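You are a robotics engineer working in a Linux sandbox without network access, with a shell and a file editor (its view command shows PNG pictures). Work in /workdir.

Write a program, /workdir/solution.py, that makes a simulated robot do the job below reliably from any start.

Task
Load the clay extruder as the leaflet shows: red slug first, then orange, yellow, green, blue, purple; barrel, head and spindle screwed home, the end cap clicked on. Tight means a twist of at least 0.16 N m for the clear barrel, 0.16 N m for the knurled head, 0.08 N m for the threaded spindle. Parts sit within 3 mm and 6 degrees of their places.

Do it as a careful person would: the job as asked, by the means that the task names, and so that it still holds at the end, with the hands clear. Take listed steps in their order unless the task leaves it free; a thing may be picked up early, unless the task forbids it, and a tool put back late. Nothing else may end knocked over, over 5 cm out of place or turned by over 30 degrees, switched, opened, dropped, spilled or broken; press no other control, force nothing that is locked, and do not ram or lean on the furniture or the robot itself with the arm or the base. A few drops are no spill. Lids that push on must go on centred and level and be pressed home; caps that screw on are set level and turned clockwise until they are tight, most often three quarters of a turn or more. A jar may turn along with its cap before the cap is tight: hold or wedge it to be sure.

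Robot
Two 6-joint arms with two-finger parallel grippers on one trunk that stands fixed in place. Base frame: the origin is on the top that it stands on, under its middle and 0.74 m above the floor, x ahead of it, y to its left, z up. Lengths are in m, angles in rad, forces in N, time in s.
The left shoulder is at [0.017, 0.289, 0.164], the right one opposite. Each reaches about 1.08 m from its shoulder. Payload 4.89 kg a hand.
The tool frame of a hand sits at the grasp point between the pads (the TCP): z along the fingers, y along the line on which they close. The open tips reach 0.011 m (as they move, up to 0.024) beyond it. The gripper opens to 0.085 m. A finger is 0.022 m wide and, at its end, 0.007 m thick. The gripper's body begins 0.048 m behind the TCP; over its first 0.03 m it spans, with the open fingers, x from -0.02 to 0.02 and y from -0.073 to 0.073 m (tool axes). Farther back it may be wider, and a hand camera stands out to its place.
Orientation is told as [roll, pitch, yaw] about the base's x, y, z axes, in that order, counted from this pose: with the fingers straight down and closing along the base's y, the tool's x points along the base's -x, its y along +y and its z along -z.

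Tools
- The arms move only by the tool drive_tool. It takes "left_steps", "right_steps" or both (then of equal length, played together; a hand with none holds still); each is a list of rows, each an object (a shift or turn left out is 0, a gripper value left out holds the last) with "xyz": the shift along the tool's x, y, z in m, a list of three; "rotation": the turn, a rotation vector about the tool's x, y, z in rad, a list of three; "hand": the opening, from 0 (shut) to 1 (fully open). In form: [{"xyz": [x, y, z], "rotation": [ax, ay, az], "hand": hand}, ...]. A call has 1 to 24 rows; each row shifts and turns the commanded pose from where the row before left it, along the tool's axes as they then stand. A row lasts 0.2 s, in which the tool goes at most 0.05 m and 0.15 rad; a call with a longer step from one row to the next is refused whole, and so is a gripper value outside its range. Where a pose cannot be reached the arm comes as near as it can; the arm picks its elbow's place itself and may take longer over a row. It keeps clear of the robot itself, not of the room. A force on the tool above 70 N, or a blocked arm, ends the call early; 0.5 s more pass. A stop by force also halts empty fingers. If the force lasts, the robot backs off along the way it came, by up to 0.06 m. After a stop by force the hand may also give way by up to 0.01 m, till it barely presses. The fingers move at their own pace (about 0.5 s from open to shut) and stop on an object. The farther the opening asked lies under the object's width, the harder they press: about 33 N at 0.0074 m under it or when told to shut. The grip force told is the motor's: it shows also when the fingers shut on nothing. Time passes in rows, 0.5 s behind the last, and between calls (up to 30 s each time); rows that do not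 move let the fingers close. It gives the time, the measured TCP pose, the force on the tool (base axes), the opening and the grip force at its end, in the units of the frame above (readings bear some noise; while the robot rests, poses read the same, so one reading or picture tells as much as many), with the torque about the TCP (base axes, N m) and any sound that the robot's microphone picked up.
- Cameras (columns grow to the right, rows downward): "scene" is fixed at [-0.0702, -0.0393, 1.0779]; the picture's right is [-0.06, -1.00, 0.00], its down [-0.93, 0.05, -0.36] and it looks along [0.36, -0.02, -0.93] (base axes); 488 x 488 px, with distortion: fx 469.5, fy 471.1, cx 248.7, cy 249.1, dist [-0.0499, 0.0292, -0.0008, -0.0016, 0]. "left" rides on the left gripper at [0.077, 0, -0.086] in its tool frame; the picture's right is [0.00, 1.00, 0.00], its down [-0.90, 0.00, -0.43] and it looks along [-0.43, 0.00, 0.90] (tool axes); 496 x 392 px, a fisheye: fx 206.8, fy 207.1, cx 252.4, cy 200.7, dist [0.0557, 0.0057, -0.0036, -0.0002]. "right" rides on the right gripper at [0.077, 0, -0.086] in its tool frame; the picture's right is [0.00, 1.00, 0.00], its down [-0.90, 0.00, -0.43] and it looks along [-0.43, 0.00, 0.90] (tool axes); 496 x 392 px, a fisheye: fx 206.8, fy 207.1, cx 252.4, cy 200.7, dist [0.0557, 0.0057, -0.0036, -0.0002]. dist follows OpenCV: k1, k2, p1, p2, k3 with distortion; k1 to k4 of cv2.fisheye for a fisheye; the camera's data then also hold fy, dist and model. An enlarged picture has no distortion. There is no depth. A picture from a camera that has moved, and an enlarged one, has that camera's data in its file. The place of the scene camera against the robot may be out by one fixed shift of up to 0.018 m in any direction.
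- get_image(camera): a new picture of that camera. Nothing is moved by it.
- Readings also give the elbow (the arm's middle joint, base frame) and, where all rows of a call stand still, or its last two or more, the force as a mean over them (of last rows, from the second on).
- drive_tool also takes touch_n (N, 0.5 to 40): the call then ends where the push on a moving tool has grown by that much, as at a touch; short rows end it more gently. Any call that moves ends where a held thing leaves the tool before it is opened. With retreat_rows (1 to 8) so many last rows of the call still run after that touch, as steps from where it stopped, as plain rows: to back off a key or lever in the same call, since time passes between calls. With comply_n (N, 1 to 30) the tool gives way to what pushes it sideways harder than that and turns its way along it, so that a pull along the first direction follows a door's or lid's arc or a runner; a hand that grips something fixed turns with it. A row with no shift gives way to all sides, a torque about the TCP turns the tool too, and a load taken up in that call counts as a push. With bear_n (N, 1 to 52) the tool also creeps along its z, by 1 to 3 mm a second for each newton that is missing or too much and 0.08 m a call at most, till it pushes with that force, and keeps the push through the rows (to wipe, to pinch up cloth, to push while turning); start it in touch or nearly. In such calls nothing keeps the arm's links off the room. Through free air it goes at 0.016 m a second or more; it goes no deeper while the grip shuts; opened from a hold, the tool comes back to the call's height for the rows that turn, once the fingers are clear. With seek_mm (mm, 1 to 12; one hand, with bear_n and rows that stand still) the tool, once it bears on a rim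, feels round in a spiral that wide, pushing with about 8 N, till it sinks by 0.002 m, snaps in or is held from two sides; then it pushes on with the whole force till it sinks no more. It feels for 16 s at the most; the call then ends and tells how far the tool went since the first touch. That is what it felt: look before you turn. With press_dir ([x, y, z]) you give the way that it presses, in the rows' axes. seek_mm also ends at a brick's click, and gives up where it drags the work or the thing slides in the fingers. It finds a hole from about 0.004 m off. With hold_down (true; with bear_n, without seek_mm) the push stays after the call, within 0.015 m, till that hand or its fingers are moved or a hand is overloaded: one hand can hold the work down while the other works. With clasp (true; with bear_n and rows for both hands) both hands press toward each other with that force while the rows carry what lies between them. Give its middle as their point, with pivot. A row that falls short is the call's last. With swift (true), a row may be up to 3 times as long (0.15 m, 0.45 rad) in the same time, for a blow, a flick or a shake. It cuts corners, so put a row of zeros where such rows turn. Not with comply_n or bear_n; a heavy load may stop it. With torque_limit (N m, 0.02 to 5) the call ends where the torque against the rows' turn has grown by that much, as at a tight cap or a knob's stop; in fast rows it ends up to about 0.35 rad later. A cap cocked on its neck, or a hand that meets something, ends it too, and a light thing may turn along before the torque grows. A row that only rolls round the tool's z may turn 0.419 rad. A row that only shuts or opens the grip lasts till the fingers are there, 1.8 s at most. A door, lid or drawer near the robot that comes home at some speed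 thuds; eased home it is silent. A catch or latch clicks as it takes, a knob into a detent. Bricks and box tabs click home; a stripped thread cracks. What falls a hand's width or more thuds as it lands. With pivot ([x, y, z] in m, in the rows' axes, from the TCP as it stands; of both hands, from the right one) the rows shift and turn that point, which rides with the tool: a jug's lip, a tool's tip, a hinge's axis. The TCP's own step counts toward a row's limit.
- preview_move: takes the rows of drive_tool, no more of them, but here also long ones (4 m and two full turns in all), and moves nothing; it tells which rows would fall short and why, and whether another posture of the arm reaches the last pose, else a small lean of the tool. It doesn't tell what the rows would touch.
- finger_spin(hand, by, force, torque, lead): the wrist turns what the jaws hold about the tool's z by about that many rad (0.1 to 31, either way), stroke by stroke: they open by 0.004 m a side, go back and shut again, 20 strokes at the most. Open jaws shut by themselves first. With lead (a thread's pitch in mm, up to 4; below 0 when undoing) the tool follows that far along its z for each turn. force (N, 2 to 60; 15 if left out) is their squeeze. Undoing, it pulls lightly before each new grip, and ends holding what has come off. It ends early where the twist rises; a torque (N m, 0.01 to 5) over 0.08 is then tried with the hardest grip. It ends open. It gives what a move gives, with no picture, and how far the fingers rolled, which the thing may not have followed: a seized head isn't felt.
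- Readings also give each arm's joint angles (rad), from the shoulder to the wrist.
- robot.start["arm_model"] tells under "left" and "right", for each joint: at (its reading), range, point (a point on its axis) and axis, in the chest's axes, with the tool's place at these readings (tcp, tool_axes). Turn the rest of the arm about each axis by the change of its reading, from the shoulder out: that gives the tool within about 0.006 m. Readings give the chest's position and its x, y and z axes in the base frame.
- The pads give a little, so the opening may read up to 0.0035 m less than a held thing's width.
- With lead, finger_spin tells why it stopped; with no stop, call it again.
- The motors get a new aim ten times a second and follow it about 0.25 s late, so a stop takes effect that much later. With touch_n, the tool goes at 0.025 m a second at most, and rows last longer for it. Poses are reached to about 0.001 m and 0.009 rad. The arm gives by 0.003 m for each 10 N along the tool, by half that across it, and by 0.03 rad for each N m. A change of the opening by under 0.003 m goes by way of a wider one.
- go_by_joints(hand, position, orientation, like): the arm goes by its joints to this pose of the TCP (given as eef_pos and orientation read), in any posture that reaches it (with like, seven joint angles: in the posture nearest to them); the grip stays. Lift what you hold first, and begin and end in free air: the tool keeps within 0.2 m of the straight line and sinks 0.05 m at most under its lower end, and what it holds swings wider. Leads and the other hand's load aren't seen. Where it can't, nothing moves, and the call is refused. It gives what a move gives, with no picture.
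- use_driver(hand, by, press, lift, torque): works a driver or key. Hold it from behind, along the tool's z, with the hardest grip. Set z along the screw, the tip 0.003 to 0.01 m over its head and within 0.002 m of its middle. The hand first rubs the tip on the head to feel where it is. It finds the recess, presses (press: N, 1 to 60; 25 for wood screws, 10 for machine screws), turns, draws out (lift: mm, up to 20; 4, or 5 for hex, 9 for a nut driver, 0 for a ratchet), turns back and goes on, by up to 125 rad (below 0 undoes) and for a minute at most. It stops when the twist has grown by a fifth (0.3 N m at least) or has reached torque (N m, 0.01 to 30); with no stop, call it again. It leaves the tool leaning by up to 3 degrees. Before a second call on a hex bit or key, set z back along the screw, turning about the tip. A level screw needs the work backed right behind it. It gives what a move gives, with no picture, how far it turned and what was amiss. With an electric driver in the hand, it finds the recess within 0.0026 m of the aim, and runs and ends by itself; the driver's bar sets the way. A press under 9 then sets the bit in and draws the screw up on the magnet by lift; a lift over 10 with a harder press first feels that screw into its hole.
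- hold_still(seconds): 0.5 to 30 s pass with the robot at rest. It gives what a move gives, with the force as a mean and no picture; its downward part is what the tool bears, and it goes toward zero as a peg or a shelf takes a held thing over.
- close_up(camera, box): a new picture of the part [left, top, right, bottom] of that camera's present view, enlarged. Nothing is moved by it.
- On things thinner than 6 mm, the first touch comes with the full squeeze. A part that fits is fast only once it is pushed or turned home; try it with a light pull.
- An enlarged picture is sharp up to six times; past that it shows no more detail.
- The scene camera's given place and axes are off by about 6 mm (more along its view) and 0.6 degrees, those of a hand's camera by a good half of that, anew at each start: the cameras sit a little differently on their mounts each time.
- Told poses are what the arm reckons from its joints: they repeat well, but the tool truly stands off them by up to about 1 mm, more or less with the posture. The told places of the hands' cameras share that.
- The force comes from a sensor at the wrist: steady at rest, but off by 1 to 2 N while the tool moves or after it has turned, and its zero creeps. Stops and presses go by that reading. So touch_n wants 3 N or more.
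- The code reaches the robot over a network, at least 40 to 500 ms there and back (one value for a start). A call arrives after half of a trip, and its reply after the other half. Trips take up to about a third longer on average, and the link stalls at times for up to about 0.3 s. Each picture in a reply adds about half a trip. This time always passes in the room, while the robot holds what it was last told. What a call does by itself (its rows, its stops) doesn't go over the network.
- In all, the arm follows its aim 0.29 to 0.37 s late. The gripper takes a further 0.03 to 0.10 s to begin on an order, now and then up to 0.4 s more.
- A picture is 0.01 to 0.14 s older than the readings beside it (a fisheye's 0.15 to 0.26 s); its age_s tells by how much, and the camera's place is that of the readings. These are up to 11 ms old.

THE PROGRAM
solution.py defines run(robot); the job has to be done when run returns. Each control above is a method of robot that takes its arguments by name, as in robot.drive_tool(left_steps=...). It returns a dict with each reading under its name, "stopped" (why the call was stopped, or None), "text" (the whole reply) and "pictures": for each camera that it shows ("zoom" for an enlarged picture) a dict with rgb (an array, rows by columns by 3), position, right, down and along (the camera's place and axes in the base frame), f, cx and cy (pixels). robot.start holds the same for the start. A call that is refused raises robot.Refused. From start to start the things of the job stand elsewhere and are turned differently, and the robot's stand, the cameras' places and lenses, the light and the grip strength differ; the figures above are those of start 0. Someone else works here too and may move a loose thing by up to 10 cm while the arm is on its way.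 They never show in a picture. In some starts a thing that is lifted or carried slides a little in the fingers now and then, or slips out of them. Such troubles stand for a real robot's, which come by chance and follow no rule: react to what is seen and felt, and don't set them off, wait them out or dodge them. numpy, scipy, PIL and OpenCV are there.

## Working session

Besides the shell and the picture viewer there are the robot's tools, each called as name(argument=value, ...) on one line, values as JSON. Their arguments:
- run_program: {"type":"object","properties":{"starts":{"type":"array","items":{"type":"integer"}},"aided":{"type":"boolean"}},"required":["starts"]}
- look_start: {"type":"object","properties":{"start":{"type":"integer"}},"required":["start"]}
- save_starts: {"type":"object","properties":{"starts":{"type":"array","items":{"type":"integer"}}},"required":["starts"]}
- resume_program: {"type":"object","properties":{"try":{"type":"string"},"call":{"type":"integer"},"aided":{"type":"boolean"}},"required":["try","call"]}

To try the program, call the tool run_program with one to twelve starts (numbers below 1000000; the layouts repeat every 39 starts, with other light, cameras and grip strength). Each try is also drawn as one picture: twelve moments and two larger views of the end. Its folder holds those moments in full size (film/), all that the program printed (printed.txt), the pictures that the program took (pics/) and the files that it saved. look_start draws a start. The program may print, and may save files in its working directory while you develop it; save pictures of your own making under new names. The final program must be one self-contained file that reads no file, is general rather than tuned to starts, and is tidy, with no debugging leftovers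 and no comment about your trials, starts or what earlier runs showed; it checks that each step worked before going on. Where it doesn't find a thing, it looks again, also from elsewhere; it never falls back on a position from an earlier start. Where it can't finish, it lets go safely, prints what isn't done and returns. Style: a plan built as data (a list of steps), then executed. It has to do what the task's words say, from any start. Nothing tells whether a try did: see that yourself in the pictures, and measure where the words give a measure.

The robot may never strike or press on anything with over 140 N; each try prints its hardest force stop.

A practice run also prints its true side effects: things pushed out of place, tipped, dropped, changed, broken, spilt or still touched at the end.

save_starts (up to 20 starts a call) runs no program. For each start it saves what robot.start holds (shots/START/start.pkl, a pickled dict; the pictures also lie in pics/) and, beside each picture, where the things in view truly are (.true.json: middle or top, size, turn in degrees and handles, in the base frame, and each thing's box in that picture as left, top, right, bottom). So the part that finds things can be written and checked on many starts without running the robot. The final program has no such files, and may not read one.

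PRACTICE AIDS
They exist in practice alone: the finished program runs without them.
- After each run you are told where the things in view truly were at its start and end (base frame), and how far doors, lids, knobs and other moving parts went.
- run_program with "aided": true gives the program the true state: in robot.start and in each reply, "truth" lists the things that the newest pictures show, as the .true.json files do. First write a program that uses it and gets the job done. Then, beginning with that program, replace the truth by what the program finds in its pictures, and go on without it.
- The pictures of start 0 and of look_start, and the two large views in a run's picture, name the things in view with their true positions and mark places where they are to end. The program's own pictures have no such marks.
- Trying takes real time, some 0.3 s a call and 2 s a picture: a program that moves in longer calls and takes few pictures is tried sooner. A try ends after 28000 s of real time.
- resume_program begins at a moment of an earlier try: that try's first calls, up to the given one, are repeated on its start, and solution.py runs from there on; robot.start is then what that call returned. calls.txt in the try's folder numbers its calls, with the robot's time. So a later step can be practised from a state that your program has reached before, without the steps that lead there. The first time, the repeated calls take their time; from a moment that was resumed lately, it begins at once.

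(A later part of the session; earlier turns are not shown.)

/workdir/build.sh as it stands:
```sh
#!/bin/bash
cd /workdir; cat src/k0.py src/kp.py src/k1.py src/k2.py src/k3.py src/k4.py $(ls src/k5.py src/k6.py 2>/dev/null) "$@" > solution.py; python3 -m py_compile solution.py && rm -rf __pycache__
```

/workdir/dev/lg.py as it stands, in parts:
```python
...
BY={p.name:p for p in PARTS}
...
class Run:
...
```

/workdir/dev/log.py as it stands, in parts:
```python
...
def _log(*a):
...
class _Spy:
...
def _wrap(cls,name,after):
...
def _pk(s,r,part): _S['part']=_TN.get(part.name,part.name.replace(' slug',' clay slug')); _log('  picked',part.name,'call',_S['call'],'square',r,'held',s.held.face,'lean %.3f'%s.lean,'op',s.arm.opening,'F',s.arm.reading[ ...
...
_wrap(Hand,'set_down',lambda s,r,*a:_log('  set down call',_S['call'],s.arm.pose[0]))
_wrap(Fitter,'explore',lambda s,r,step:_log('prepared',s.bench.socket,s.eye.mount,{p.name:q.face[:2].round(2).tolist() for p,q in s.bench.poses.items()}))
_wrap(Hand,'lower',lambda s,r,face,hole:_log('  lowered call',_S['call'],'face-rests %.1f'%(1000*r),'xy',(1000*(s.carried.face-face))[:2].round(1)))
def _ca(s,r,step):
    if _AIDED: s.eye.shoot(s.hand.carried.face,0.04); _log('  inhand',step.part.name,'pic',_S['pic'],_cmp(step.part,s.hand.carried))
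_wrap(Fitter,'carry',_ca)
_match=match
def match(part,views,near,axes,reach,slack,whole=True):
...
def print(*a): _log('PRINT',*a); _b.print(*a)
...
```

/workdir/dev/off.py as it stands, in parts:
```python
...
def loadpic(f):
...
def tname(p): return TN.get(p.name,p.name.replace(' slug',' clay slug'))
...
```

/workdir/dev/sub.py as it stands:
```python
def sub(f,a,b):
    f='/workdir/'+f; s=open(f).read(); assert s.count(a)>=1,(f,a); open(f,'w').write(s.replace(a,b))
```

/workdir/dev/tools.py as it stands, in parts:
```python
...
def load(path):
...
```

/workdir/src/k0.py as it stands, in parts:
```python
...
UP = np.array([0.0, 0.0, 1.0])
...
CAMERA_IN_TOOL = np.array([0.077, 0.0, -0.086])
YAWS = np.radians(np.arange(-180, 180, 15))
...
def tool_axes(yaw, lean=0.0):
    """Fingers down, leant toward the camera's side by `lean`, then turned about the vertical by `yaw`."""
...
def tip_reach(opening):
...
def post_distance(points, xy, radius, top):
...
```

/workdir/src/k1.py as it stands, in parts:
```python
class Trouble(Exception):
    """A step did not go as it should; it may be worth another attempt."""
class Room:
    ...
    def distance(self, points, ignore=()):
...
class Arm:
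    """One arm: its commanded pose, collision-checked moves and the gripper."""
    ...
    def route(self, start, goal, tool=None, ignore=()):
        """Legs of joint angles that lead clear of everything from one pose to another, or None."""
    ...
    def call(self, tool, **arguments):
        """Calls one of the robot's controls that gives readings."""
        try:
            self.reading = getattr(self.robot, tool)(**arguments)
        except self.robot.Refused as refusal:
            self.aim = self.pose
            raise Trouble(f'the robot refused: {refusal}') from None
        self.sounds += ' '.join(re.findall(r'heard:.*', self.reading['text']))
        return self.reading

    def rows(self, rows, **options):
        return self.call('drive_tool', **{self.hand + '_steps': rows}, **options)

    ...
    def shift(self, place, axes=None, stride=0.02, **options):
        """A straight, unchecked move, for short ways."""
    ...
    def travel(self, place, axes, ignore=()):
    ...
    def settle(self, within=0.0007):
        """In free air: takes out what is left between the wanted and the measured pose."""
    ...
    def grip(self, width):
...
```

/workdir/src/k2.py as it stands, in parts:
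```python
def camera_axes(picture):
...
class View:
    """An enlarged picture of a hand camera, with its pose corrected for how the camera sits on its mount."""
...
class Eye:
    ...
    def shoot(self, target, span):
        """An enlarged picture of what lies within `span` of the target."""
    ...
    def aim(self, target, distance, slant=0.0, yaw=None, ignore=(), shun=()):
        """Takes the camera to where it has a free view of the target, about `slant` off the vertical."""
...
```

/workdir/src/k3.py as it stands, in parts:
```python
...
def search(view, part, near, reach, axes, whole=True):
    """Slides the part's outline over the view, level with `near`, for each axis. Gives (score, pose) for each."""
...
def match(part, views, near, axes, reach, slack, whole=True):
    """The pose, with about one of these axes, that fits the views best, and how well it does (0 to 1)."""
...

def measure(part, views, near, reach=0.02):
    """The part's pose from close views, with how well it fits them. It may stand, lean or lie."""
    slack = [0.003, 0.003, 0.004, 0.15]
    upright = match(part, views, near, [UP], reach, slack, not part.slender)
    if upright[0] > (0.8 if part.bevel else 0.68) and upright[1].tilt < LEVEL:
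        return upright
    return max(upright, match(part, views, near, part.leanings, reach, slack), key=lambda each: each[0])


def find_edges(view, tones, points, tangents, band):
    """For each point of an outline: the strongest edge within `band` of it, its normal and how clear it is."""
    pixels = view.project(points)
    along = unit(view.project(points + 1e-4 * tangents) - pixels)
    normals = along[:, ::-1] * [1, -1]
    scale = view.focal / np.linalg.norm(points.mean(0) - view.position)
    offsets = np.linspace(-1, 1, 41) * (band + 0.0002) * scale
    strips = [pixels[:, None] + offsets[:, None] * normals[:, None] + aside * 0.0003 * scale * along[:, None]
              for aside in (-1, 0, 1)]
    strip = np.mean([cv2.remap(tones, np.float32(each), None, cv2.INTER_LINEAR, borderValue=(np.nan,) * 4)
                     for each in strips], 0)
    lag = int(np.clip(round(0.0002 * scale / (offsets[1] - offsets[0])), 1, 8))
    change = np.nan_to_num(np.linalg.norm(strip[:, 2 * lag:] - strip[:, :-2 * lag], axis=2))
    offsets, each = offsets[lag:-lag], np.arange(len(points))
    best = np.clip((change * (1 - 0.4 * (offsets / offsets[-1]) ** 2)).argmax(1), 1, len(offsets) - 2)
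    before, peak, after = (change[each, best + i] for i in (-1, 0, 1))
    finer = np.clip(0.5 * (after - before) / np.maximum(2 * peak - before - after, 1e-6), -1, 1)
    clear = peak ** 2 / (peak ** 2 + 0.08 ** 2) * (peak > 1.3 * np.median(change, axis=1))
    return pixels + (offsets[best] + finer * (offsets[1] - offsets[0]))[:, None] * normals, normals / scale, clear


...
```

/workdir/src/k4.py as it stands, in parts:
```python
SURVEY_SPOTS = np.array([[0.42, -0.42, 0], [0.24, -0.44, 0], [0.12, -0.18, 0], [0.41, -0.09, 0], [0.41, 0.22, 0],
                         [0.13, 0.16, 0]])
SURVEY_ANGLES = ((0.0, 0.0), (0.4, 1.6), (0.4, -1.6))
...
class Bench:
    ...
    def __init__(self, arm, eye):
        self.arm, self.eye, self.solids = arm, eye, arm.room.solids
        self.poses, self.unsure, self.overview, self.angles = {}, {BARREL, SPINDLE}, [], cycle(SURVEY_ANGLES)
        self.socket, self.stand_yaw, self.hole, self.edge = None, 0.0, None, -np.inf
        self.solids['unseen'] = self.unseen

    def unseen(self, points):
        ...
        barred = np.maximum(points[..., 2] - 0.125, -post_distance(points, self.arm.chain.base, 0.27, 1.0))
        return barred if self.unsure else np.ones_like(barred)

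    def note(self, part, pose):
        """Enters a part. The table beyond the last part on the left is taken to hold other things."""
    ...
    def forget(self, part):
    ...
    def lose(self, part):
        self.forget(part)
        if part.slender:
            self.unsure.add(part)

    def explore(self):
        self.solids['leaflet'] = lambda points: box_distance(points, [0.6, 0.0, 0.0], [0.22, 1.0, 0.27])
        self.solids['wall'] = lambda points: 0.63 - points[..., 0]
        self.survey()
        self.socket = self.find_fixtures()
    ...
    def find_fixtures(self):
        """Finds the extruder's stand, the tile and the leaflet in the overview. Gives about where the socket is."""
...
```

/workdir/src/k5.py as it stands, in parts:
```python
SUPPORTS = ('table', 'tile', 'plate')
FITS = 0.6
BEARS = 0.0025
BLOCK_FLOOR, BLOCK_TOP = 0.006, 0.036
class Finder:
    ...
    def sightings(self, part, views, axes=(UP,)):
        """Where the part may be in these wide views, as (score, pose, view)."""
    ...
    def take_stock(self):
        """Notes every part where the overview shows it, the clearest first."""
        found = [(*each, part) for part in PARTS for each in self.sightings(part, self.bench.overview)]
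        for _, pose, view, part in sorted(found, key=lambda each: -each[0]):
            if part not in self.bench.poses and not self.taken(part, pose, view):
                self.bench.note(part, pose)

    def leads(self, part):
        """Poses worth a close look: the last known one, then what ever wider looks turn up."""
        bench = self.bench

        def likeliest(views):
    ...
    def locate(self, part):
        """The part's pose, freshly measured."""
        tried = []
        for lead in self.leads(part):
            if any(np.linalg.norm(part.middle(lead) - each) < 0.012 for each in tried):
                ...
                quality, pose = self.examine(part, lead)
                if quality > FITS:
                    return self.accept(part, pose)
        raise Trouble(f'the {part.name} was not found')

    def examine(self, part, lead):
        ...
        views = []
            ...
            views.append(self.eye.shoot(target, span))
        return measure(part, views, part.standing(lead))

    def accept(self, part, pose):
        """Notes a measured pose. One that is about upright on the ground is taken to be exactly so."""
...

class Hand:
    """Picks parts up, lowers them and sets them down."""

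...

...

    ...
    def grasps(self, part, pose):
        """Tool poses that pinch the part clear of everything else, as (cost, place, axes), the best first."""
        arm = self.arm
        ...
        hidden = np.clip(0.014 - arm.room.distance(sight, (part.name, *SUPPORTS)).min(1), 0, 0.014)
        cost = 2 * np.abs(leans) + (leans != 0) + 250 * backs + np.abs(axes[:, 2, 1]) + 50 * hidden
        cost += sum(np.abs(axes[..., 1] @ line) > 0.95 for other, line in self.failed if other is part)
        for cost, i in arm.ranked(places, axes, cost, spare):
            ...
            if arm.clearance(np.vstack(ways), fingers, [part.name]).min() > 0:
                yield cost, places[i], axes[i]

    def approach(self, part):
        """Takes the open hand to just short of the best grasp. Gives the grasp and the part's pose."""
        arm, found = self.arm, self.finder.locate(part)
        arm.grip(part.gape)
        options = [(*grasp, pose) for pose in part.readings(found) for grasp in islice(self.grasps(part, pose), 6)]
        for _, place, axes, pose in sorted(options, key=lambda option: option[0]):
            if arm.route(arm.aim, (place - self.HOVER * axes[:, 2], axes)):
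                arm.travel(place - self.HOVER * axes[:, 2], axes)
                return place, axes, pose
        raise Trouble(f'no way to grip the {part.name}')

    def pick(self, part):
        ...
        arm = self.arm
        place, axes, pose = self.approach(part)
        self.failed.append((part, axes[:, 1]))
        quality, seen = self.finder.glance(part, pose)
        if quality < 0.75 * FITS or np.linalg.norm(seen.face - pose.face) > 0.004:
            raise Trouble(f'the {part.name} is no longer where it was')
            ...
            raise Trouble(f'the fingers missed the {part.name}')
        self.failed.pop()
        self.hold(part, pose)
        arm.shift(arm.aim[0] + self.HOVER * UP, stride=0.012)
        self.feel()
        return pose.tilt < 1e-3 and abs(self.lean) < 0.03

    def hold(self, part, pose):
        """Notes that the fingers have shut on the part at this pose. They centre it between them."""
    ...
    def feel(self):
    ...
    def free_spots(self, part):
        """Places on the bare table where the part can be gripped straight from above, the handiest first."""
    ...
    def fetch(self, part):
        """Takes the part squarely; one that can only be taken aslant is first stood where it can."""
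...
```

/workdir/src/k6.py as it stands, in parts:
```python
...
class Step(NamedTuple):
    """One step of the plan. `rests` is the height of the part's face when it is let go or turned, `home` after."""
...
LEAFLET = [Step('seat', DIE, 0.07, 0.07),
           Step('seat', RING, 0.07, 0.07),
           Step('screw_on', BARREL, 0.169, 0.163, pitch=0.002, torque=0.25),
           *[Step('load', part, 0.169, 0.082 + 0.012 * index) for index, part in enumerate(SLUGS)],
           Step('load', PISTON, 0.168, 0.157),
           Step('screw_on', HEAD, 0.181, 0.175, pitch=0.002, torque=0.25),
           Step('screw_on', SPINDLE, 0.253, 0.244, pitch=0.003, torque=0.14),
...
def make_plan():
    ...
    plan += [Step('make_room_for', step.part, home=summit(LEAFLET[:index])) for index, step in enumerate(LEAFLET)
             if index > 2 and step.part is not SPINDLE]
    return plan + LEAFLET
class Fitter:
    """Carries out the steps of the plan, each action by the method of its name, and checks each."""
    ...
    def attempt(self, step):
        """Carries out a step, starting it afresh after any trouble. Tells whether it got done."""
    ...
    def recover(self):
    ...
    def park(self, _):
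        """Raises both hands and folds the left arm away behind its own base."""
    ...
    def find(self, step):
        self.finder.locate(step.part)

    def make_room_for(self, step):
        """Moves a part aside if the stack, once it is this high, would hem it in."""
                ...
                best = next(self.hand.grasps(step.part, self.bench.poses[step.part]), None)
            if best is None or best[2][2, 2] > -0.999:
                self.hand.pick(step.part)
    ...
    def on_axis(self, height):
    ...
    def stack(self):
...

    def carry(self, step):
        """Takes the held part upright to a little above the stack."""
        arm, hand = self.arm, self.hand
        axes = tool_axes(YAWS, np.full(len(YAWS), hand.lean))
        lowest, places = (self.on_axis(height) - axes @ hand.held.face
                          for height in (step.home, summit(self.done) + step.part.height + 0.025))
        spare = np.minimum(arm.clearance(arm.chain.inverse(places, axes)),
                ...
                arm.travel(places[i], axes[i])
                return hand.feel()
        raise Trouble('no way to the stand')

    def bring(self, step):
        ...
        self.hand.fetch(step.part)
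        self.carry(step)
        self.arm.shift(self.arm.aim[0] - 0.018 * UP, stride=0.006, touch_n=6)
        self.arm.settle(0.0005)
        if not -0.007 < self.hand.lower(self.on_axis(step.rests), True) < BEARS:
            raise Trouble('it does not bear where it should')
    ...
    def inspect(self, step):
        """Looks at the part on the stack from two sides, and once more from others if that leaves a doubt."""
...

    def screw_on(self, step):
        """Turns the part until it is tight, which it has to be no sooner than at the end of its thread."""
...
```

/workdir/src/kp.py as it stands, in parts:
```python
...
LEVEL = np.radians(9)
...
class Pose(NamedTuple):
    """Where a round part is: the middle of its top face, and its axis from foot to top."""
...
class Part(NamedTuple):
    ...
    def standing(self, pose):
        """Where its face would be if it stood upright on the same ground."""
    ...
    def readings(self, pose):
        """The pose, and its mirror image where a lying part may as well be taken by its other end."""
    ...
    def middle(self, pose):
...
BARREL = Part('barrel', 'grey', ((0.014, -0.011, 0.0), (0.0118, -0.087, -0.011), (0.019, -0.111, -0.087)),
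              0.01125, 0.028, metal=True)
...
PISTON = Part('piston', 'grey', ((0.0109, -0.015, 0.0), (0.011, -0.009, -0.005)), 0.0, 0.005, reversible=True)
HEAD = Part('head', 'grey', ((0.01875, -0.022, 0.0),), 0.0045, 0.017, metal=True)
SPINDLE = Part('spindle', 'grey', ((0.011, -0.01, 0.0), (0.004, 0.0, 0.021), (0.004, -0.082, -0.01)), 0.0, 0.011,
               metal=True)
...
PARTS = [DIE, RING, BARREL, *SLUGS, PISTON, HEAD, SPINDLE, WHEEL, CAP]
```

View /workdir/tmp/a.png

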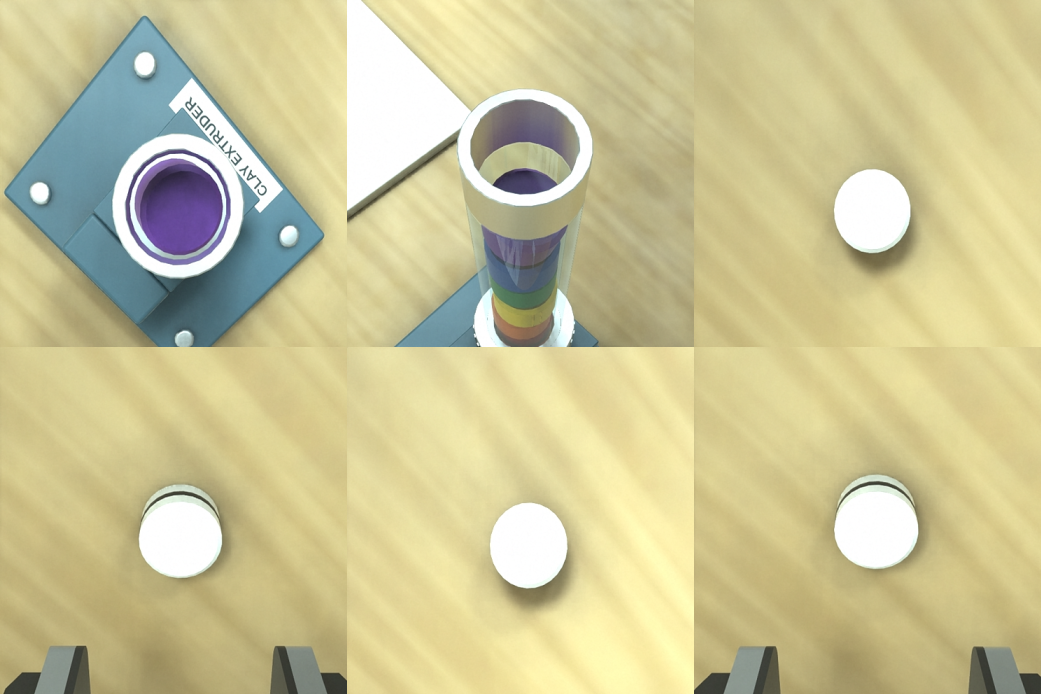

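```bash
cd /workdir && cat > dev/exq.py <<'E'
import re,sys,glob,collections,numpy as np
T=collections.defaultdict(list); F=collections.defaultdict(list); G=collections.defaultdict(list); B=[]
for d in sorted(sum([glob.glob(f'runs/{p}_*') for p in sys.argv[1:]],[])):
    for l in open(d+'/log.txt'):
        m=re.search(r'examine (.*?) pic (\d+) q ([\d.]+) \[[^\]]*\]( err \[([^\]]*)\] tilt (\d+)/(\d+))?',l)
        if m:
            k=m[1].split()[-1]; e=np.array(m[5].split(),float) if m[5] else np.full(3,99.)
            if np.abs(e).max()<8:
                T[k].append((float(m[3]),np.hypot(*e[:2]),e[2],abs(int(m[6])-min(int(m[7]),180-int(m[7])))))
                if T[k][-1][3]>6 and 'start40' not in d: B.append(d[5:]+l[:130].strip())
            else: F[k].append(float(m[3]))
        m=re.search(r'glance (.*?) pic (\d+) q ([\d.]+)',l)
        if m and '028' in d: G[m[1].split()[-1]].append(float(m[3]))
for k,v in T.items():
    a=np.array(v); print('%-8s n%3d'%(k,len(v)),'q',np.sort(a[:,0])[:4],'xy max %.1f'%a[:,1].max(),'z %.1f..%.1f'%(a[:,2].min(),a[:,2].max()),'| false',sorted(F[k])[::-1][:4],'| glance',sorted(G[k])[:3])
print('\n'.join(B))
E
python3 dev/exq.py 025 028
```

```text
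barrel   n 47 q [0.64 0.7  0.73 0.75] xy max 8.1 z -2.3..3.8 | false [0.32, 0.28] | glance [0.8, 0.82, 0.84]
spindle  n 45 q [0.64 0.68 0.68 0.69] xy max 3.1 z -2.6..1.8 | false [0.36, 0.3, 0.29, 0.27] | glance [0.66, 0.66, 0.68]
slug     n182 q [0.74 0.79 0.82 0.84] xy max 1.7 z -0.9..2.7 | false [0.01] | glance [0.54, 0.74, 0.76]
head     n 23 q [0.84 0.84 0.84 0.85] xy max 1.2 z -0.4..1.9 | false [] | glance [0.88, 0.89, 0.89]
die      n 25 q [0.82 0.85 0.85 0.86] xy max 1.0 z -1.8..1.8 | false [0.01] | glance [0.8, 0.92, 0.92]
ring     n 24 q [0.77 0.77 0.79 0.79] xy max 1.3 z -0.5..2.8 | false [0.41, 0.37, 0.34, 0.24] | glance [0.76, 0.8, 0.81]
piston   n 42 q [0.65 0.66 0.66 0.66] xy max 1.8 z -0.3..2.4 | false [0.73, 0.7, 0.6, 0.59] | glance [0.61, 0.66, 0.67]
wheel    n 25 q [0.71 0.72 0.73 0.75] xy max 1.0 z -1.7..0.7 | false [0.2] | glance [0.72, 0.79, 0.8]
cap      n 35 q [0.87 0.87 0.87 0.88] xy max 1.6 z -2.8..0.7 | false [0.1, 0.0] | glance [0.81, 0.81, 0.82]
025_start11159.8   examine red slug pic 28 q 0.79 [ 0.2518 -0.129   0.014 ] err [-0.3 -0.1  1.8] tilt 77/90 z [-0.004, 0.026]
```

```bash
cd /workdir && cat > tmp/ed.py <<'E'
import sys,re; sys.path.insert(0,'dev')
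from sub import sub
s=open('src/k3.py').read()
a=s.index('def measure('); b=s.index('def find_edges(')
s=s[:a]+'''def measure(part, views, near, propped):
    """The part's pose from close views, with how well it fits them. It may stand or lie, and lean if `propped`."""
    slack = [0.003, 0.003, 0.004]
    upright = match(part, views, near, [UP], 0.02, [*slack, 0.15 if propped else 0.03], not part.slender)
    if upright[0] > (0.8 if part.bevel else 0.68) and upright[1].tilt < LEVEL:
        return upright
    quality, pose = match(part, views, near, part.leanings, 0.02, [*slack, 0.15])
    return max(upright, (quality - 0.15 * (pose.tilt < 1.2 and not propped), pose), key=lambda each: each[0])


'''+s[b:]
open('src/k3.py','w').write(s)
sub('src/k4.py','''        self.poses, self.unsure, self.overview, self.angles = {}, {BARREL, SPINDLE}, [], cycle(SURVEY_ANGLES)
''','''        self.poses, self.sure, self.overview, self.angles = {}, set(), [], cycle(SURVEY_ANGLES)
''')
sub('src/k4.py','return barred if self.unsure else np.ones_like(barred)','return np.ones_like(barred) if {BARREL, SPINDLE} <= self.sure else barred')
sub('src/k4.py','''        self.forget(part)
        if part.slender:
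            self.unsure.add(part)
''','''        self.forget(part)
        self.sure.discard(part)

    def clashes(self, part, pose):
        """The other parts that are noted in the same place."""
        return {other for other, where in self.poses.items()
                if other is not part and other.distance(where, part.middle(pose)) < -0.001}
''')
sub('src/k5.py','''        """Notes every part where the overview shows it, the clearest first."""
        found = [(*each, part) for part in PARTS for each in self.sightings(part, self.bench.overview)]
''','''        """Notes every part still missing where the overview shows it, the clearest first."""
        missing = [part for part in PARTS if part not in self.bench.poses]
        found = [(*each, part) for part in missing for each in self.sightings(part, self.bench.overview)]
''')
sub('src/k5.py','''        """The part's pose, freshly measured."""
        tried = []
''','''        """The part's pose, freshly measured. A doubtful fit counts only if no look turns up a better one."""
        tried, best = [], (DOUBTFUL, None)
''')
sub('src/k5.py','''                if quality > FITS:
                    return self.accept(part, pose)
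        raise Trouble(f'the {part.name} was not found')
''','''                if quality > best[0] and not self.bench.clashes(part, pose) & self.bench.sure:
                    best = quality, pose
            if best[0] > FITS:
                break
        if best[1] is None:
            raise Trouble(f'the {part.name} was not found')
        return self.accept(part, best[1])
''')
sub('src/k5.py','''        return measure(part, views, part.standing(lead))
''','''        beside = self.bench.arm.room.distance(part.middle(lead), ['table', 'unseen', part.name])
        return measure(part, views, part.standing(lead), beside < part.extent + 0.005 and not part.slender)
''')
sub('src/k5.py','''        bench.note(part, pose)
        bench.unsure.discard(part)
''','''        bench.note(part, pose)
        bench.sure.add(part)
        for other in set(bench.poses) - bench.sure:
            if part in bench.clashes(other, bench.poses[other]):
                bench.forget(other)
''')
sub('src/k5.py','FITS = 0.6\n','FITS, DOUBTFUL = 0.6, 0.47\n')
sub('src/k5.py','if quality < 0.75 * FITS or','if quality < 0.42 or')
sub('src/k6.py','''        self.finder.locate(step.part)
''','''        self.finder.locate(step.part)
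        self.finder.take_stock()
''')
sub('src/k1.py','''        self.sounds += ' '.join(re.findall(r'heard:.*', self.reading['text']))
''','''        self.sounds += ' '.join(re.findall(r'heard:.*', self.reading['text']))
        if 'left the tool' in self.reading['text']:
            self.aim = self.pose
            raise Trouble('it slipped out of the fingers')
''')
# tamp
sub('src/k6.py','''    def carry(self, step):
        """Takes the held part upright to a little above the stack."""
        arm, hand = self.arm, self.hand
        axes = tool_axes(YAWS, np.full(len(YAWS), hand.lean))
        lowest, places = (self.on_axis(height) - axes @ hand.held.face
''','''    def hover(self, step, point, lean):
        """Takes this point of the tool to a little above the stack, with room to go down from there."""
        arm = self.arm
        axes = tool_axes(YAWS, np.full(len(YAWS), lean))
        lowest, places = (self.on_axis(height) - axes @ point
''')
sub('src/k6.py','''                return hand.feel()
''','''                arm.shift(places[i] - 0.018 * UP, stride=0.006, touch_n=6)
                return arm.settle(0.0005)
''')
sub('src/k6.py','''        self.carry(step)
        self.arm.shift(self.arm.aim[0] - 0.018 * UP, stride=0.006, touch_n=6)
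        self.arm.settle(0.0005)
''','''        self.hover(step, self.hand.held.face, self.hand.lean)
''')
sub('src/k6.py','''    def screw_on(''','''    def tamp(self, step):
        """Presses on the piston with the corner of one finger, which lays flat any slug that has wedged."""
        arm, gape, lean = self.arm, step.part.gape, 0.55
        corner = np.array([-0.011, gape / 2 + 0.004, tip_reach(gape)]) + 0.0045 * tool_axes(0.0, lean)[0] * [-1, 0, -1]
        arm.grip(gape)
        self.hover(step, corner, lean)
        arm.shift(self.on_axis(step.home - 0.004) - arm.aim[1] @ corner, stride=0.002, touch_n=8)
        height = (arm.pose[0] + arm.pose[1] @ corner)[2]
        arm.shift(arm.aim[0] + 0.04 * UP, stride=0.012)
        if height > step.home + BEARS:
            raise Trouble('it stands too high')

    def screw_on(''')
sub('src/k6.py','''           Step('screw_on', HEAD''','''           Step('tamp', PISTON, 0.157, 0.157),
           Step('screw_on', HEAD''')
sub('src/k6.py',"if index > 2 and step.part is not SPINDLE]","if index > 2 and step.part is not SPINDLE and step.action != 'tamp']")
sub('dev/log.py',"""def _ca(s,r,step):
    if _AIDED: s.eye""","""def _ca(s,r,step,*a):
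    if _AIDED and s.hand.part: s.eye""")
sub('dev/log.py',"_wrap(Fitter,'carry',_ca)","_wrap(Fitter,'hover',_ca)")
E
python3 tmp/ed.py
cat > dev/resume.py <<'E'

# dev: resume driver. RUN, CALL and optional hook set by dev/cfg.py
import glob as _glob, pickle as _pk
def _restore(robot):
    st=_pk.load(open('/workdir/tmp/state.pkl','rb'))
    f=Fitter(robot); b=f.bench
    f.idle.follow=lambda q:True; sh=f.arm.shift; f.arm.shift=f.idle.shift=lambda *a,**k:True; f.park(None); f.arm.shift=sh
    f.eye.mount,f.eye.cast,b.socket=st['mount'],st['cast'],st['socket']
    b.overview=[(View(p,told,st['mount'],st['cast']),spot) for (p,told),spot in zip(st['overview'],SURVEY_SPOTS)]
    b.find_fixtures(); BY={p.name:p for p in PARTS}
    for n,face in st['poses'].items(): f.finder.accept(BY[n],Pose(np.array(face),UP))
    b.hole=st['hole']; b.solids['block']=lambda points: post_distance(points,b.hole,0.036,BLOCK_TOP)
    f.done=[s for s in LEAFLET if str(s) in st['done']]
    if f.done and HEAD in [s.part for s in f.done]: f.done=LEAFLET[:LEAFLET.index(f.done[-1])+1]
    for s in f.done: b.note(s.part,Pose(f.on_axis(s.home),UP))
    return f
def run(robot):
    global _AIDED
    _AIDED=True
    f=_restore(_Spy(robot)); _log('prepared',f.bench.socket,f.eye.mount,{})
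    _test(f)
def _steps(f,count=99):
    for step in [s for s in LEAFLET if s not in f.done][:count]:
        if not f.attempt(step): print('gave up',step); return
E
cat > dev/state.py <<'E'
# python3 dev/state.py RUNDIR 'step text'  -> tmp/state.pkl, prints the call to resume from (end of that step)
exec(open('/workdir/dev/lg.py').read())
r=Run(sys.argv[1]); done=[]; pic=0
for l in r.L:
    m=re.search(r'pic (\d+)',l)
    if m: pic=int(m[1])
    m=re.search(r'DONE (.*) call (\d+)',l)
    if m:
        done.append(m[1])
        if m[1]==sys.argv[2]: call=int(m[2]); break
T={}
for k in sorted(r.meta):
    if k<=pic: T.update(r.meta[k]['truth'])
for k in sorted(r.meta):
    for n,t in r.meta[k]['truth'].items(): T.setdefault(n,t)
poses={p.name:[*T[tname(p)]['centre'][:2],T[tname(p)]['foot_top_z'][0]+p.height] for p in PARTS}
ov=[]
for k in range(2,8):
    p=loadpic(r.pics[k]); ov.append((p,(np.array(r.meta[k]['pos']),camera_axes(p))))
hole=np.r_[T['drilled pine block']['centre'][:2],0.006]
pickle.dump(dict(mount=r.mount,cast=r.cast,socket=r.socket,overview=ov,poses=poses,done=done,hole=hole),open('tmp/state.pkl','wb'))
C=open(sys.argv[1]+'/calls.txt').read().split('\n')
print('ends at call',call,[c for c in C if c and call-4<=int(c.split()[0])<=call+1])
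E
python3 dev/state.py runs/028_start40 'load the purple slug'
cat > dev/cfg.py <<'E'
def _test(f):
    _steps(f,2)
    f.inspect(LEAFLET[9])
    f.eye.aim(f.on_axis(0.13),0.16,0.9,ignore=f.stack); f.eye.shoot(f.on_axis(0.13),0.05); _log('END',_S['fresh'].get('purple clay slug'),_S['fresh'].get('white piston'))
E
./build.sh dev/log.py dev/resume.py dev/cfg.py
cat > tmp/t.py <<'E'
exec(open('dev/off.py').read())
gape,lean=PISTON.gape,0.55
A=tool_axes(0.0,lean); print(A)
corner = np.array([-0.011, gape / 2 + 0.004, tip_reach(gape)])
for sx in (-1,1): print(sx, A@(corner*[-sx,1,1]))
print('aim',A@(corner+ 0.0045 * A[0] * [-1, 0, -1]), 'camera', A@CAMERA_IN_TOOL)
E
python3 tmp/t.py
```

```text
ends at call 511 ['507 790.9 s hold_still', '508 790.9 s close_up', '509 793.3 s drive_tool', '510 794.4 s hold_still', '511 794.5 s close_up', '512 797.2 s drive_tool']
[[-0.853  0.    -0.523]
 [ 0.     1.     0.   ]
 [ 0.523  0.    -0.853]]
-1 [-0.003  0.023 -0.025]
1 [-0.021  0.023 -0.014]
aim [-0.007  0.023 -0.025] camera [-0.021  0.     0.114]
```

```bash
cd /workdir && python3 - <<'E'
import sys; sys.path.insert(0,'dev')
from sub import sub
sub('src/k6.py','''        corner = np.array([-0.011, gape / 2 + 0.004, tip_reach(gape)]) + 0.0045 * tool_axes(0.0, lean)[0] * [-1, 0, -1]
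''','''        corner = np.array([-0.011, gape / 2 + 0.004, tip_reach(gape)])
        point = corner + 0.0045 * np.array([np.cos(lean), 0.0, np.sin(lean)])
''')
sub('src/k6.py','self.hover(step, corner, lean)','self.hover(step, point, lean)')
sub('src/k6.py','- arm.aim[1] @ corner, stride','- arm.aim[1] @ point, stride')
sub('dev/log.py',"_match=match","_wrap(Fitter,'tamp',lambda s,r,step:_log('  tamped'))\n_match=match")
E
./build.sh dev/log.py dev/resume.py dev/cfg.py
```

```text
(no output)
```

resume_program(try="028_start40", call=509, aided=true)

```text
start 40: the program ran to its end; ended at 858 s after 49 calls; force stops 0; side effects: none; picture: runs/029_start40/film.png
truly, at the start (base frame, m): brass die middle [0.364, 0.114, 0.006], turned 26.0 degrees; seal ring middle [0.377, -0.01, 0.004], turned 129.0 degrees; red clay slug middle [0.152, -0.298, 0.009], turned 87.0 degrees; orange clay slug middle [0.253, -0.436, 0.006], turned 64.0 degrees; yellow clay slug middle [0.125, -0.152, 0.006], turned 129.0 degrees; green clay slug middle [0.518, -0.289, 0.006], turned 54.0 degrees; blue clay slug middle [0.145, -0.089, 0.006], turned -102.0 degrees; purple clay slug middle [0.396, -0.076, 0.006], turned 83.0 degrees; white piston middle [0.377, 0.228, 0.008], turned 106.0 degrees; hand wheel middle [0.422, -0.172, 0.006], turned -80.0 degrees; clear barrel middle [0.034, -0.129, 0.056], turned -43.0 degrees; knurled head middle [0.202, 0.084, 0.011], turned 71.0 degrees; threaded spindle middle [0.331, -0.24, 0.058], turned -105.0 degrees; teal end cap middle [0.081, 0.098, 0.008], turned -154.0 degrees; extruder leaflet middle [0.572, -0.043, 0.133], turned -91.0 degrees; drilled pine block middle [0.331, -0.24, 0.018], turned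 -105.0 degrees
truly, at the end (base frame, m): brass die middle [0.26, -0.05, 0.065], turned 26.0 degrees; seal ring middle [0.259, -0.05, 0.066], turned 129.0 degrees; red clay slug middle [0.259, -0.051, 0.076], turned 48.0 degrees; orange clay slug middle [0.261, -0.05, 0.088], turned 130.0 degrees; yellow clay slug middle [0.26, -0.049, 0.1], turned 134.0 degrees; green clay slug middle [0.26, -0.051, 0.112], turned 106.0 degrees; blue clay slug middle [0.26, -0.051, 0.124], turned -108.0 degrees; purple clay slug middle [0.259, -0.05, 0.136], turned 95.0 degrees; white piston middle [0.26, -0.05, 0.15], turned 87.0 degrees; hand wheel middle [0.422, -0.172, 0.006], turned -80.0 degrees; clear barrel middle [0.26, -0.05, 0.108], turned -65.0 degrees; knurled head middle [0.202, 0.084, 0.011], turned 71.0 degrees; threaded spindle middle [0.331, -0.24, 0.058], turned -105.0 degrees; teal end cap middle [0.1, 0.18, 0.008], turned -154.0 degrees; extruder leaflet middle [0.572, -0.043, 0.133], turned -91.0 degrees; drilled pine block middle [0.331, -0.24, 0.018], turned -105.0 degrees
```

```bash
cd /workdir && cut -c1-230 runs/029_start40/log.txt; ls runs/029_start40/film
```

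```text
   0.0 prepared [ 0.2604 -0.0497  0.062 ] [-0.0007 -0.0028 -0.0013  0.0007  0.0017 -0.0017] {}
 802.7   examine piston pic 3 q 0.68 [0.3405 0.2009 0.0172] err [ 0.6 -0.1  2.2] tilt 0/0 z [0.0, 0.016]
 808.5   glance piston pic 4 q 0.63 moved [-1.1  0.1 -0. ] before err [ 0.5 -0.1  0. ] tilt 0/0 z [0.0, 0.016] | after err [1.  0.9 0. ] tilt 0
 815.8   picked piston call 16 square True held [0.0002 0.     0.0187] lean 0.000 op 0.0215 F [-0.6, -0.7, -0.3]
 823.5   inhand piston pic 5 err [ 0.6  0.9 -0.1] tilt 0/0 z [0.17, 0.186]
 826.3    call 24 drive_tool [ 0.2605 -0.0497  0.1877] F [0.3, -0.6, 0.4] op 0.0215 stopped in row 10 : TOUCH; 
 826.3   lowered call 24 face-rests 1.0 xy [-0.1 -0.2]
 831.7    MOVED purple clay slug [0.26, -0.05, 0.138] -> [0.26, -0.05, 0.136] 0
 835.3   inspect piston pic 7 q 0.62 off [ 0.2 -0.  -0.2] err [ 0.9  0.6 -0.1] tilt 3/0 z [0.142, 0.158] [0.26, -0.05, 0.15]
 835.3 DONE load the piston call 32 cpu 7
 846.7    call 39 drive_tool [ 0.2815 -0.0606  0.1813] F [-0.3, -1.0, 3.1] op 0.0383 stopped in row 17 : TOUCH; 
 848.1   tamped
 848.1 DONE tamp the piston call 40 cpu 7
 855.0   inspect piston pic 9 q 0.64 off [-0.4 -1.2 -1.1] err [-0.3 -0.9 -1.1] tilt 2/0 z [0.142, 0.158] [0.26, -0.05, 0.15]
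 858.1 END {'name': 'purple clay slug', 'centre': [0.259, -0.05, 0.136], 'size': [0.021, 0.021, 0.012], 'yaw': 95.0, 'tilt': 0, 'foot_top_z': [0.13, 0.142]} {'name': 'white piston', 'centre': [0.26, -0.05, 0.15], 'size': [0.022, 0
00_0s.png
01_23s.png
02_58s.png
03_126s.png
04_160s.png
05_201s.png
06_251s.png
07_312s.png
08_388s.png
09_583s.png
10_721s.png
11_858s.png
```

```bash
cd /workdir
python3 - <<'E'
import re,glob,collections,numpy as np
R=collections.defaultdict(list)
for f in sorted(glob.glob('runs/02[458]_*/log.txt')):
    for l in open(f):
        m=re.search(r'picked (.*?) call \d+ square (\w+) held \[([^\]]*)\] lean (\S+) op (\S+)',l)
        if m: R[m[1].split()[-1],m[2]].append((round(float(m[3].split()[2])*1000),float(m[5]),float(m[4]),f[5:16]))
for k,v in R.items():
    if k[1]=='True':
        c=collections.defaultdict(list)
        for z,o,_,f in v: c[z].append(o)
        print(k[0],{z:(len(o),min(o),max(o)) for z,o in sorted(c.items())})
print([v for v in R['slug','False'] if v[1]<0.0208])
print([v for v in R['slug','True'] if v[0]>=20])
E
```

```text
cap {13: (1, 0.0175, 0.0175), 14: (34, 0.0175, 0.0181), 15: (2, 0.0176, 0.0181)}
die {17: (7, 0.0215, 0.0218), 18: (16, 0.0213, 0.0218), 20: (1, 0.0216, 0.0216)}
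ring {17: (2, 0.0284, 0.0288), 18: (19, 0.0276, 0.0289), 19: (2, 0.0288, 0.0289), 22: (1, 0.0289, 0.0289)}
barrel {-5: (15, 0.0275, 0.0289), -4: (9, 0.0275, 0.0288)}
slug {17: (2, 0.0212, 0.0213), 18: (119, 0.0211, 0.0213), 19: (29, 0.0211, 0.0213), 21: (2, 0.0203, 0.0211)}
piston {18: (2, 0.0215, 0.0216), 19: (17, 0.0215, 0.0218), 20: (5, 0.0215, 0.0218)}
head {5: (1, 0.0372, 0.0372), 6: (22, 0.0371, 0.0389), 8: (1, 0.0385, 0.0385)}
spindle {13: (16, 0.0215, 0.0221), 14: (7, 0.0215, 0.0221)}
wheel {12: (12, 0.052, 0.054), 13: (11, 0.0511, 0.0541), 16: (1, 0.0541, 0.0541)}
[]
[(21, 0.0211, -0.004, '025_start4/'), (21, 0.0203, -0.0, '028_start52')]
```

```bash
cd /workdir && cat > tmp/ed.py <<'E'
import sys,re; sys.path.insert(0,'dev')
from sub import sub
sub('src/k5.py','''class Hand:
''','''class Grasp(NamedTuple):
    """A tool pose that pinches a part at `pose`. A `square` one takes it upright, straight from above and deep."""
    cost: float
    place: np.ndarray
    axes: np.ndarray
    pose: Pose
    square: bool


class Hand:
''')
sub('src/k5.py','"""Tool poses that pinch the part clear of everything else, as (cost, place, axes), the best first."""','"""The grasps that are clear of everything else, the best first."""')
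sub('src/k5.py','''        cost = 2 * np.abs(leans) + (leans != 0) + 250 * backs + np.abs(axes[:, 2, 1]) + 50 * hidden
''','''        square = (leans == 0) & (backs < 0.002) & (pose.tilt < 1e-3)
        cost = 2 * np.abs(leans) + ~square + (450 * backs) ** 2 + np.abs(axes[:, 2, 1]) + 50 * hidden
''')
sub('src/k5.py','yield cost, places[i], axes[i]','yield Grasp(cost, places[i], axes[i], pose, square[i])')
sub('src/k5.py','''        """Takes the open hand to just short of the best grasp. Gives the grasp and the part's pose."""
''','''        """Takes the open hand to just short of the best grasp, and gives that."""
''')
sub('src/k5.py','''        options = [(*grasp, pose) for pose in part.readings(found) for grasp in islice(self.grasps(part, pose), 6)]
        for _, place, axes, pose in sorted(options, key=lambda option: option[0]):
            if arm.route(arm.aim, (place - self.HOVER * axes[:, 2], axes)):
                arm.travel(place - self.HOVER * axes[:, 2], axes)
                return place, axes, pose
''','''        options = [grasp for pose in part.readings(found) for grasp in islice(self.grasps(part, pose), 6)]
        for grasp in sorted(options, key=lambda option: option.cost):
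            short = grasp.place - self.HOVER * grasp.axes[:, 2], grasp.axes
            if arm.route(arm.aim, short):
                arm.travel(*short)
                return grasp
''')
sub('src/k5.py','place, axes, pose = self.approach(part)','_, place, axes, pose, square = self.approach(part)')
sub('src/k5.py','''        self.failed.pop()
        self.hold(part, pose)
''','''        self.failed.pop()
        self.hold(part, pose)
        depth = tip_reach(arm.opening) - self.held.face[2]
''')
sub('src/k5.py','return pose.tilt < 1e-3 and abs(self.lean) < 0.03','return square and depth > part.grip - 0.0025')
sub('src/k6.py','if best is None or best[2][2, 2] > -0.999:','if not (best and best.square):')
E
python3 tmp/ed.py; python3 dev/state.py runs/028_start48 'screw on the head'
cat > dev/cfg.py <<'E'
def _drop(f,part,height,spot=None):
    f.hand.fetch(part)
    s=f.hand.free_spots(part)[0] if spot is None else np.array(spot)
    f.arm.travel(s+(height+part.height)*UP-f.arm.aim[1]@f.hand.held.face,f.arm.aim[1])
    f.arm.grip(0.07); f.arm.call('hold_still',seconds=3); _log('DROPPED',part.name,s); f.recover()
def _test(f):
    step=LEAFLET[12]
    f.hand.fetch(SPINDLE); f.hover(step,f.hand.held.face,f.hand.lean); _log('inject'); f.recover()
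    _drop(f,SPINDLE,0.06)
    _steps(f,1)
E
./build.sh dev/log.py dev/resume.py dev/cfg.py
```

```text
ends at call 517 ['513 1037.4 s drive_tool', '514 1040.2 s drive_tool', '515 1113.7 s finger_spin', '516 1115.8 s drive_tool', '517 1118.0 s drive_tool', '518 1120.9 s drive_tool']
```

resume_program(try="028_start48", call=517, aided=true)

```text
start 48: the program ran to its end; ended at 1383 s after 96 calls; force stops 0; side effects: none; picture: runs/030_start48/film.png
truly, at the start (base frame, m): brass die middle [0.487, -0.215, 0.006], turned -69.0 degrees; seal ring middle [0.268, 0.116, 0.004], turned 164.0 degrees; red clay slug middle [0.442, -0.106, 0.006], turned 1.0 degrees; orange clay slug middle [0.264, -0.062, 0.011], turned 99.0 degrees; yellow clay slug middle [0.437, -0.4, 0.006], turned -46.0 degrees; green clay slug middle [0.343, -0.37, 0.01], turned 131.0 degrees; blue clay slug middle [0.103, -0.225, 0.006], turned -23.0 degrees; purple clay slug middle [0.255, -0.136, 0.006], turned 60.0 degrees; white piston middle [0.469, -0.044, 0.008], turned 151.0 degrees; hand wheel middle [0.412, -0.32, 0.006], turned 73.0 degrees; clear barrel middle [0.186, -0.02, 0.056], turned -130.0 degrees; knurled head middle [0.337, -0.008, 0.011], turned 42.0 degrees; threaded spindle middle [0.39, -0.209, 0.058], turned -97.0 degrees; teal end cap middle [0.128, 0.206, 0.008], turned 53.0 degrees; extruder leaflet middle [0.623, -0.13, 0.133], turned -91.0 degrees; drilled pine block middle [0.39, -0.209, 0.018], turned -97.0 degrees
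truly, at the end (base frame, m): brass die middle [0.31, -0.1, 0.065], turned -39.0 degrees; seal ring middle [0.309, -0.1, 0.066], turned 134.0 degrees; red clay slug middle [0.309, -0.1, 0.076], turned 12.0 degrees; orange clay slug middle [0.31, -0.1, 0.088], turned 64.0 degrees; yellow clay slug middle [0.31, -0.1, 0.1], turned -19.0 degrees; green clay slug middle [0.31, -0.1, 0.112], turned 177.0 degrees; blue clay slug middle [0.311, -0.1, 0.124], turned -36.0 degrees; purple clay slug middle [0.31, -0.1, 0.136], turned 43.0 degrees; white piston middle [0.31, -0.1, 0.15], turned 150.0 degrees; hand wheel middle [0.412, -0.32, 0.006], turned 73.0 degrees; clear barrel middle [0.31, -0.1, 0.108], turned -145.0 degrees; knurled head middle [0.31, -0.1, 0.164], turned 25.0 degrees; threaded spindle middle [0.31, -0.1, 0.213], turned -60.0 degrees; teal end cap middle [0.128, 0.206, 0.008], turned 53.0 degrees; drilled pine block middle [0.389, -0.209, 0.018], turned -97.0 degrees; white glazed tile middle [0.28, -0.3, 0.003], turned -90.0 degrees
```

```bash
cd /workdir && cut -c1-210 runs/030_start48/log.txt | head -60
```

```text
   0.0 prepared [ 0.3101 -0.1005  0.062 ] [ 0.0001 -0.0022  0.002  -0.0032  0.0008 -0.0016] {}
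1130.0   examine spindle pic 3 q 0.67 [ 0.3904 -0.2091  0.0883] err [ 0.4 -0.3 -0.2] tilt 0/0 z [0.006, 0.109]
1140.0   glance spindle pic 4 q 0.69 moved [-0.5  0.2  0. ] before err [ 0.4 -0.1 -0.5] tilt 0/0 z [0.006, 0.109] | after err [ 0.9 -0.2 -0.5] til
1149.5   picked spindle call 15 square True held [-0.0005 -0.      0.0139] lean 0.005 op 0.0218 F [0.0, 0.0, -0.8]
1161.8   inhand spindle pic 5 err [ 1.2 -0.7 -0.2] tilt 0/0 z [0.182, 0.286]
1161.8 inject
1177.9    call 28 drive_tool [ 0.3901 -0.2087  0.1017] F [0.1, 0.0, 0.0] op 0.0218 stopped in row 8 : TOUCH; 
1177.9   lowered call 28 face-rests -0.2 xy [0.1 0.2]
1181.6   set down call 30 [ 0.3897 -0.2088  0.1516]
1190.0   examine spindle pic 7 q 0.69 [ 0.3896 -0.2092  0.088 ] err [ 0.4 -0.4 -0.4] tilt 0/0 z [0.006, 0.109]
1195.3   glance spindle pic 8 q 0.70 moved [-0.3  0.2  0. ] before err [ 0.6 -0.2 -0.5] tilt 0/0 z [0.006, 0.109] | after err [ 1.  -0.2 -0.5] til
1204.9   picked spindle call 44 square True held [ 0.0001 -0.      0.0132] lean 0.000 op 0.0218 F [-0.3, -0.1, -1.2]
1213.6 DROPPED spindle [ 0.46 -0.24  0.  ]
1227.9   examine spindle pic 10 q 0.73 [ 0.4593 -0.2406  0.0828] err [ 0.1 -0.7  0.3] tilt 0/0 z [0.0, 0.103]
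1233.2   glance spindle pic 11 q 0.69 moved [-0.   0.2  0. ] before err [ 0.1 -0.7  0.3] tilt 0/0 z [0.0, 0.103] | after err [ 0.2 -0.5  0.3] til
1242.6   picked spindle call 64 square False held [0.0003 0.     0.0132] lean 0.001 op 0.0218 F [0.0, -0.7, -1.7]
1253.3    call 67 drive_tool [ 0.3903 -0.2095  0.1018] F [0.7, -0.7, -0.1] op 0.0218 stopped in row 9 : TOUCH; 
1253.3   lowered call 67 face-rests 0.6 xy [ 0.4 -0.1]
1257.1   set down call 69 [ 0.3898 -0.2097  0.1518]
1265.4   examine spindle pic 13 q 0.71 [ 0.3893 -0.2091  0.0887] err [ 0.1 -0.2  0.2] tilt 0/0 z [0.006, 0.109]
1270.8   glance spindle pic 14 q 0.65 moved [-0.5 -0.1  0. ] before err [ 0.3 -0.1 -0.5] tilt 0/0 z [0.006, 0.109] | after err [ 0.7 -0.4 -0.5] til
1280.3   picked spindle call 83 square True held [-0.0001  0.      0.013 ] lean 0.002 op 0.0221 F [0.0, 0.0, -0.9]
1292.4   inhand spindle pic 15 err [ 0.6 -0.7  0.4] tilt 0/0 z [0.182, 0.285]
1295.9    call 92 drive_tool [ 0.3103 -0.1006  0.2659] F [0.3, 0.4, 0.5] op 0.0218 stopped in row 8 : TOUCH; 
1295.9   lowered call 92 face-rests -0.1 xy [ 0.3 -0.1]
1356.4    call 93 finger_spin [ 0.3098 -0.1003  0.2567] F [-1.3, 1.6, -4.0] op 0.0326 fingers rolled: 17.453 | strokes: 7
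1379.5    call 94 finger_spin [ 0.3091 -0.1003  0.2562] F [0.1, 0.2, -0.2] op 0.0326 fingers rolled: 1.518 | strokes: 3 | stopped: the twist at the wrist rose to the torque asked for
1383.0 DONE screw on the spindle call 96 cpu 14
```

```bash
cd /workdir && cat > dev/cfg.py <<'E'
def _drop(f,part,height,spot=None,lean=0.0):
    f.hand.fetch(part)
    s=f.hand.free_spots(part)[0] if spot is None else np.array(spot)
    for yaw in np.roll(YAWS,12):
        A=tool_axes(yaw,lean); P=s+(height+part.height)*UP-A@f.hand.held.face
        if f.arm.route(f.arm.aim,(P,A)): break
    f.arm.travel(P,A)
    f.arm.grip(0.07); f.arm.call('hold_still',seconds=3); _log('DROPPED',part.name,s); f.recover()
def _test(f):
    _drop(f,SPINDLE,0.05,[0.32,0.06,0],0.5)
    _steps(f,1)
E
./build.sh dev/log.py dev/resume.py dev/cfg.py
```

```text
(no output)
```

resume_program(try="028_start48", call=517, aided=true)

```text
start 48: the program ran to its end; ended at 1388 s after 85 calls; force stops 0; side effects: none; picture: runs/031_start48/film.png
truly, at the start (base frame, m): brass die middle [0.487, -0.215, 0.006], turned -69.0 degrees; seal ring middle [0.268, 0.116, 0.004], turned 164.0 degrees; red clay slug middle [0.442, -0.106, 0.006], turned 1.0 degrees; orange clay slug middle [0.264, -0.062, 0.011], turned 99.0 degrees; yellow clay slug middle [0.437, -0.4, 0.006], turned -46.0 degrees; green clay slug middle [0.343, -0.37, 0.01], turned 131.0 degrees; blue clay slug middle [0.103, -0.225, 0.006], turned -23.0 degrees; purple clay slug middle [0.255, -0.136, 0.006], turned 60.0 degrees; white piston middle [0.469, -0.044, 0.008], turned 151.0 degrees; hand wheel middle [0.412, -0.32, 0.006], turned 73.0 degrees; clear barrel middle [0.186, -0.02, 0.056], turned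 -130.0 degrees; knurled head middle [0.337, -0.008, 0.011], turned 42.0 degrees; threaded spindle middle [0.39, -0.209, 0.058], turned -97.0 degrees; teal end cap middle [0.128, 0.206, 0.008], turned 53.0 degrees; extruder leaflet middle [0.623, -0.13, 0.133], turned -91.0 degrees; drilled pine block middle [0.39, -0.209, 0.018], turned -97.0 degrees
truly, at the end (base frame, m): white piston middle [0.31, -0.1, 0.15], turned 150.0 degrees; hand wheel middle [0.412, -0.32, 0.006], turned 73.0 degrees; clear barrel middle [0.31, -0.1, 0.108], turned -145.0 degrees; knurled head middle [0.31, -0.1, 0.164], turned 25.0 degrees; threaded spindle middle [0.31, -0.1, 0.213], turned -128.0 degrees; teal end cap middle [0.128, 0.206, 0.008], turned 53.0 degrees; drilled pine block middle [0.391, -0.207, 0.018], turned -95.0 degrees; white glazed tile middle [0.28, -0.3, 0.003], turned -90.0 degrees; extruder leaflet middle [0.623, -0.13, 0.133], turned -91.0 degrees
```

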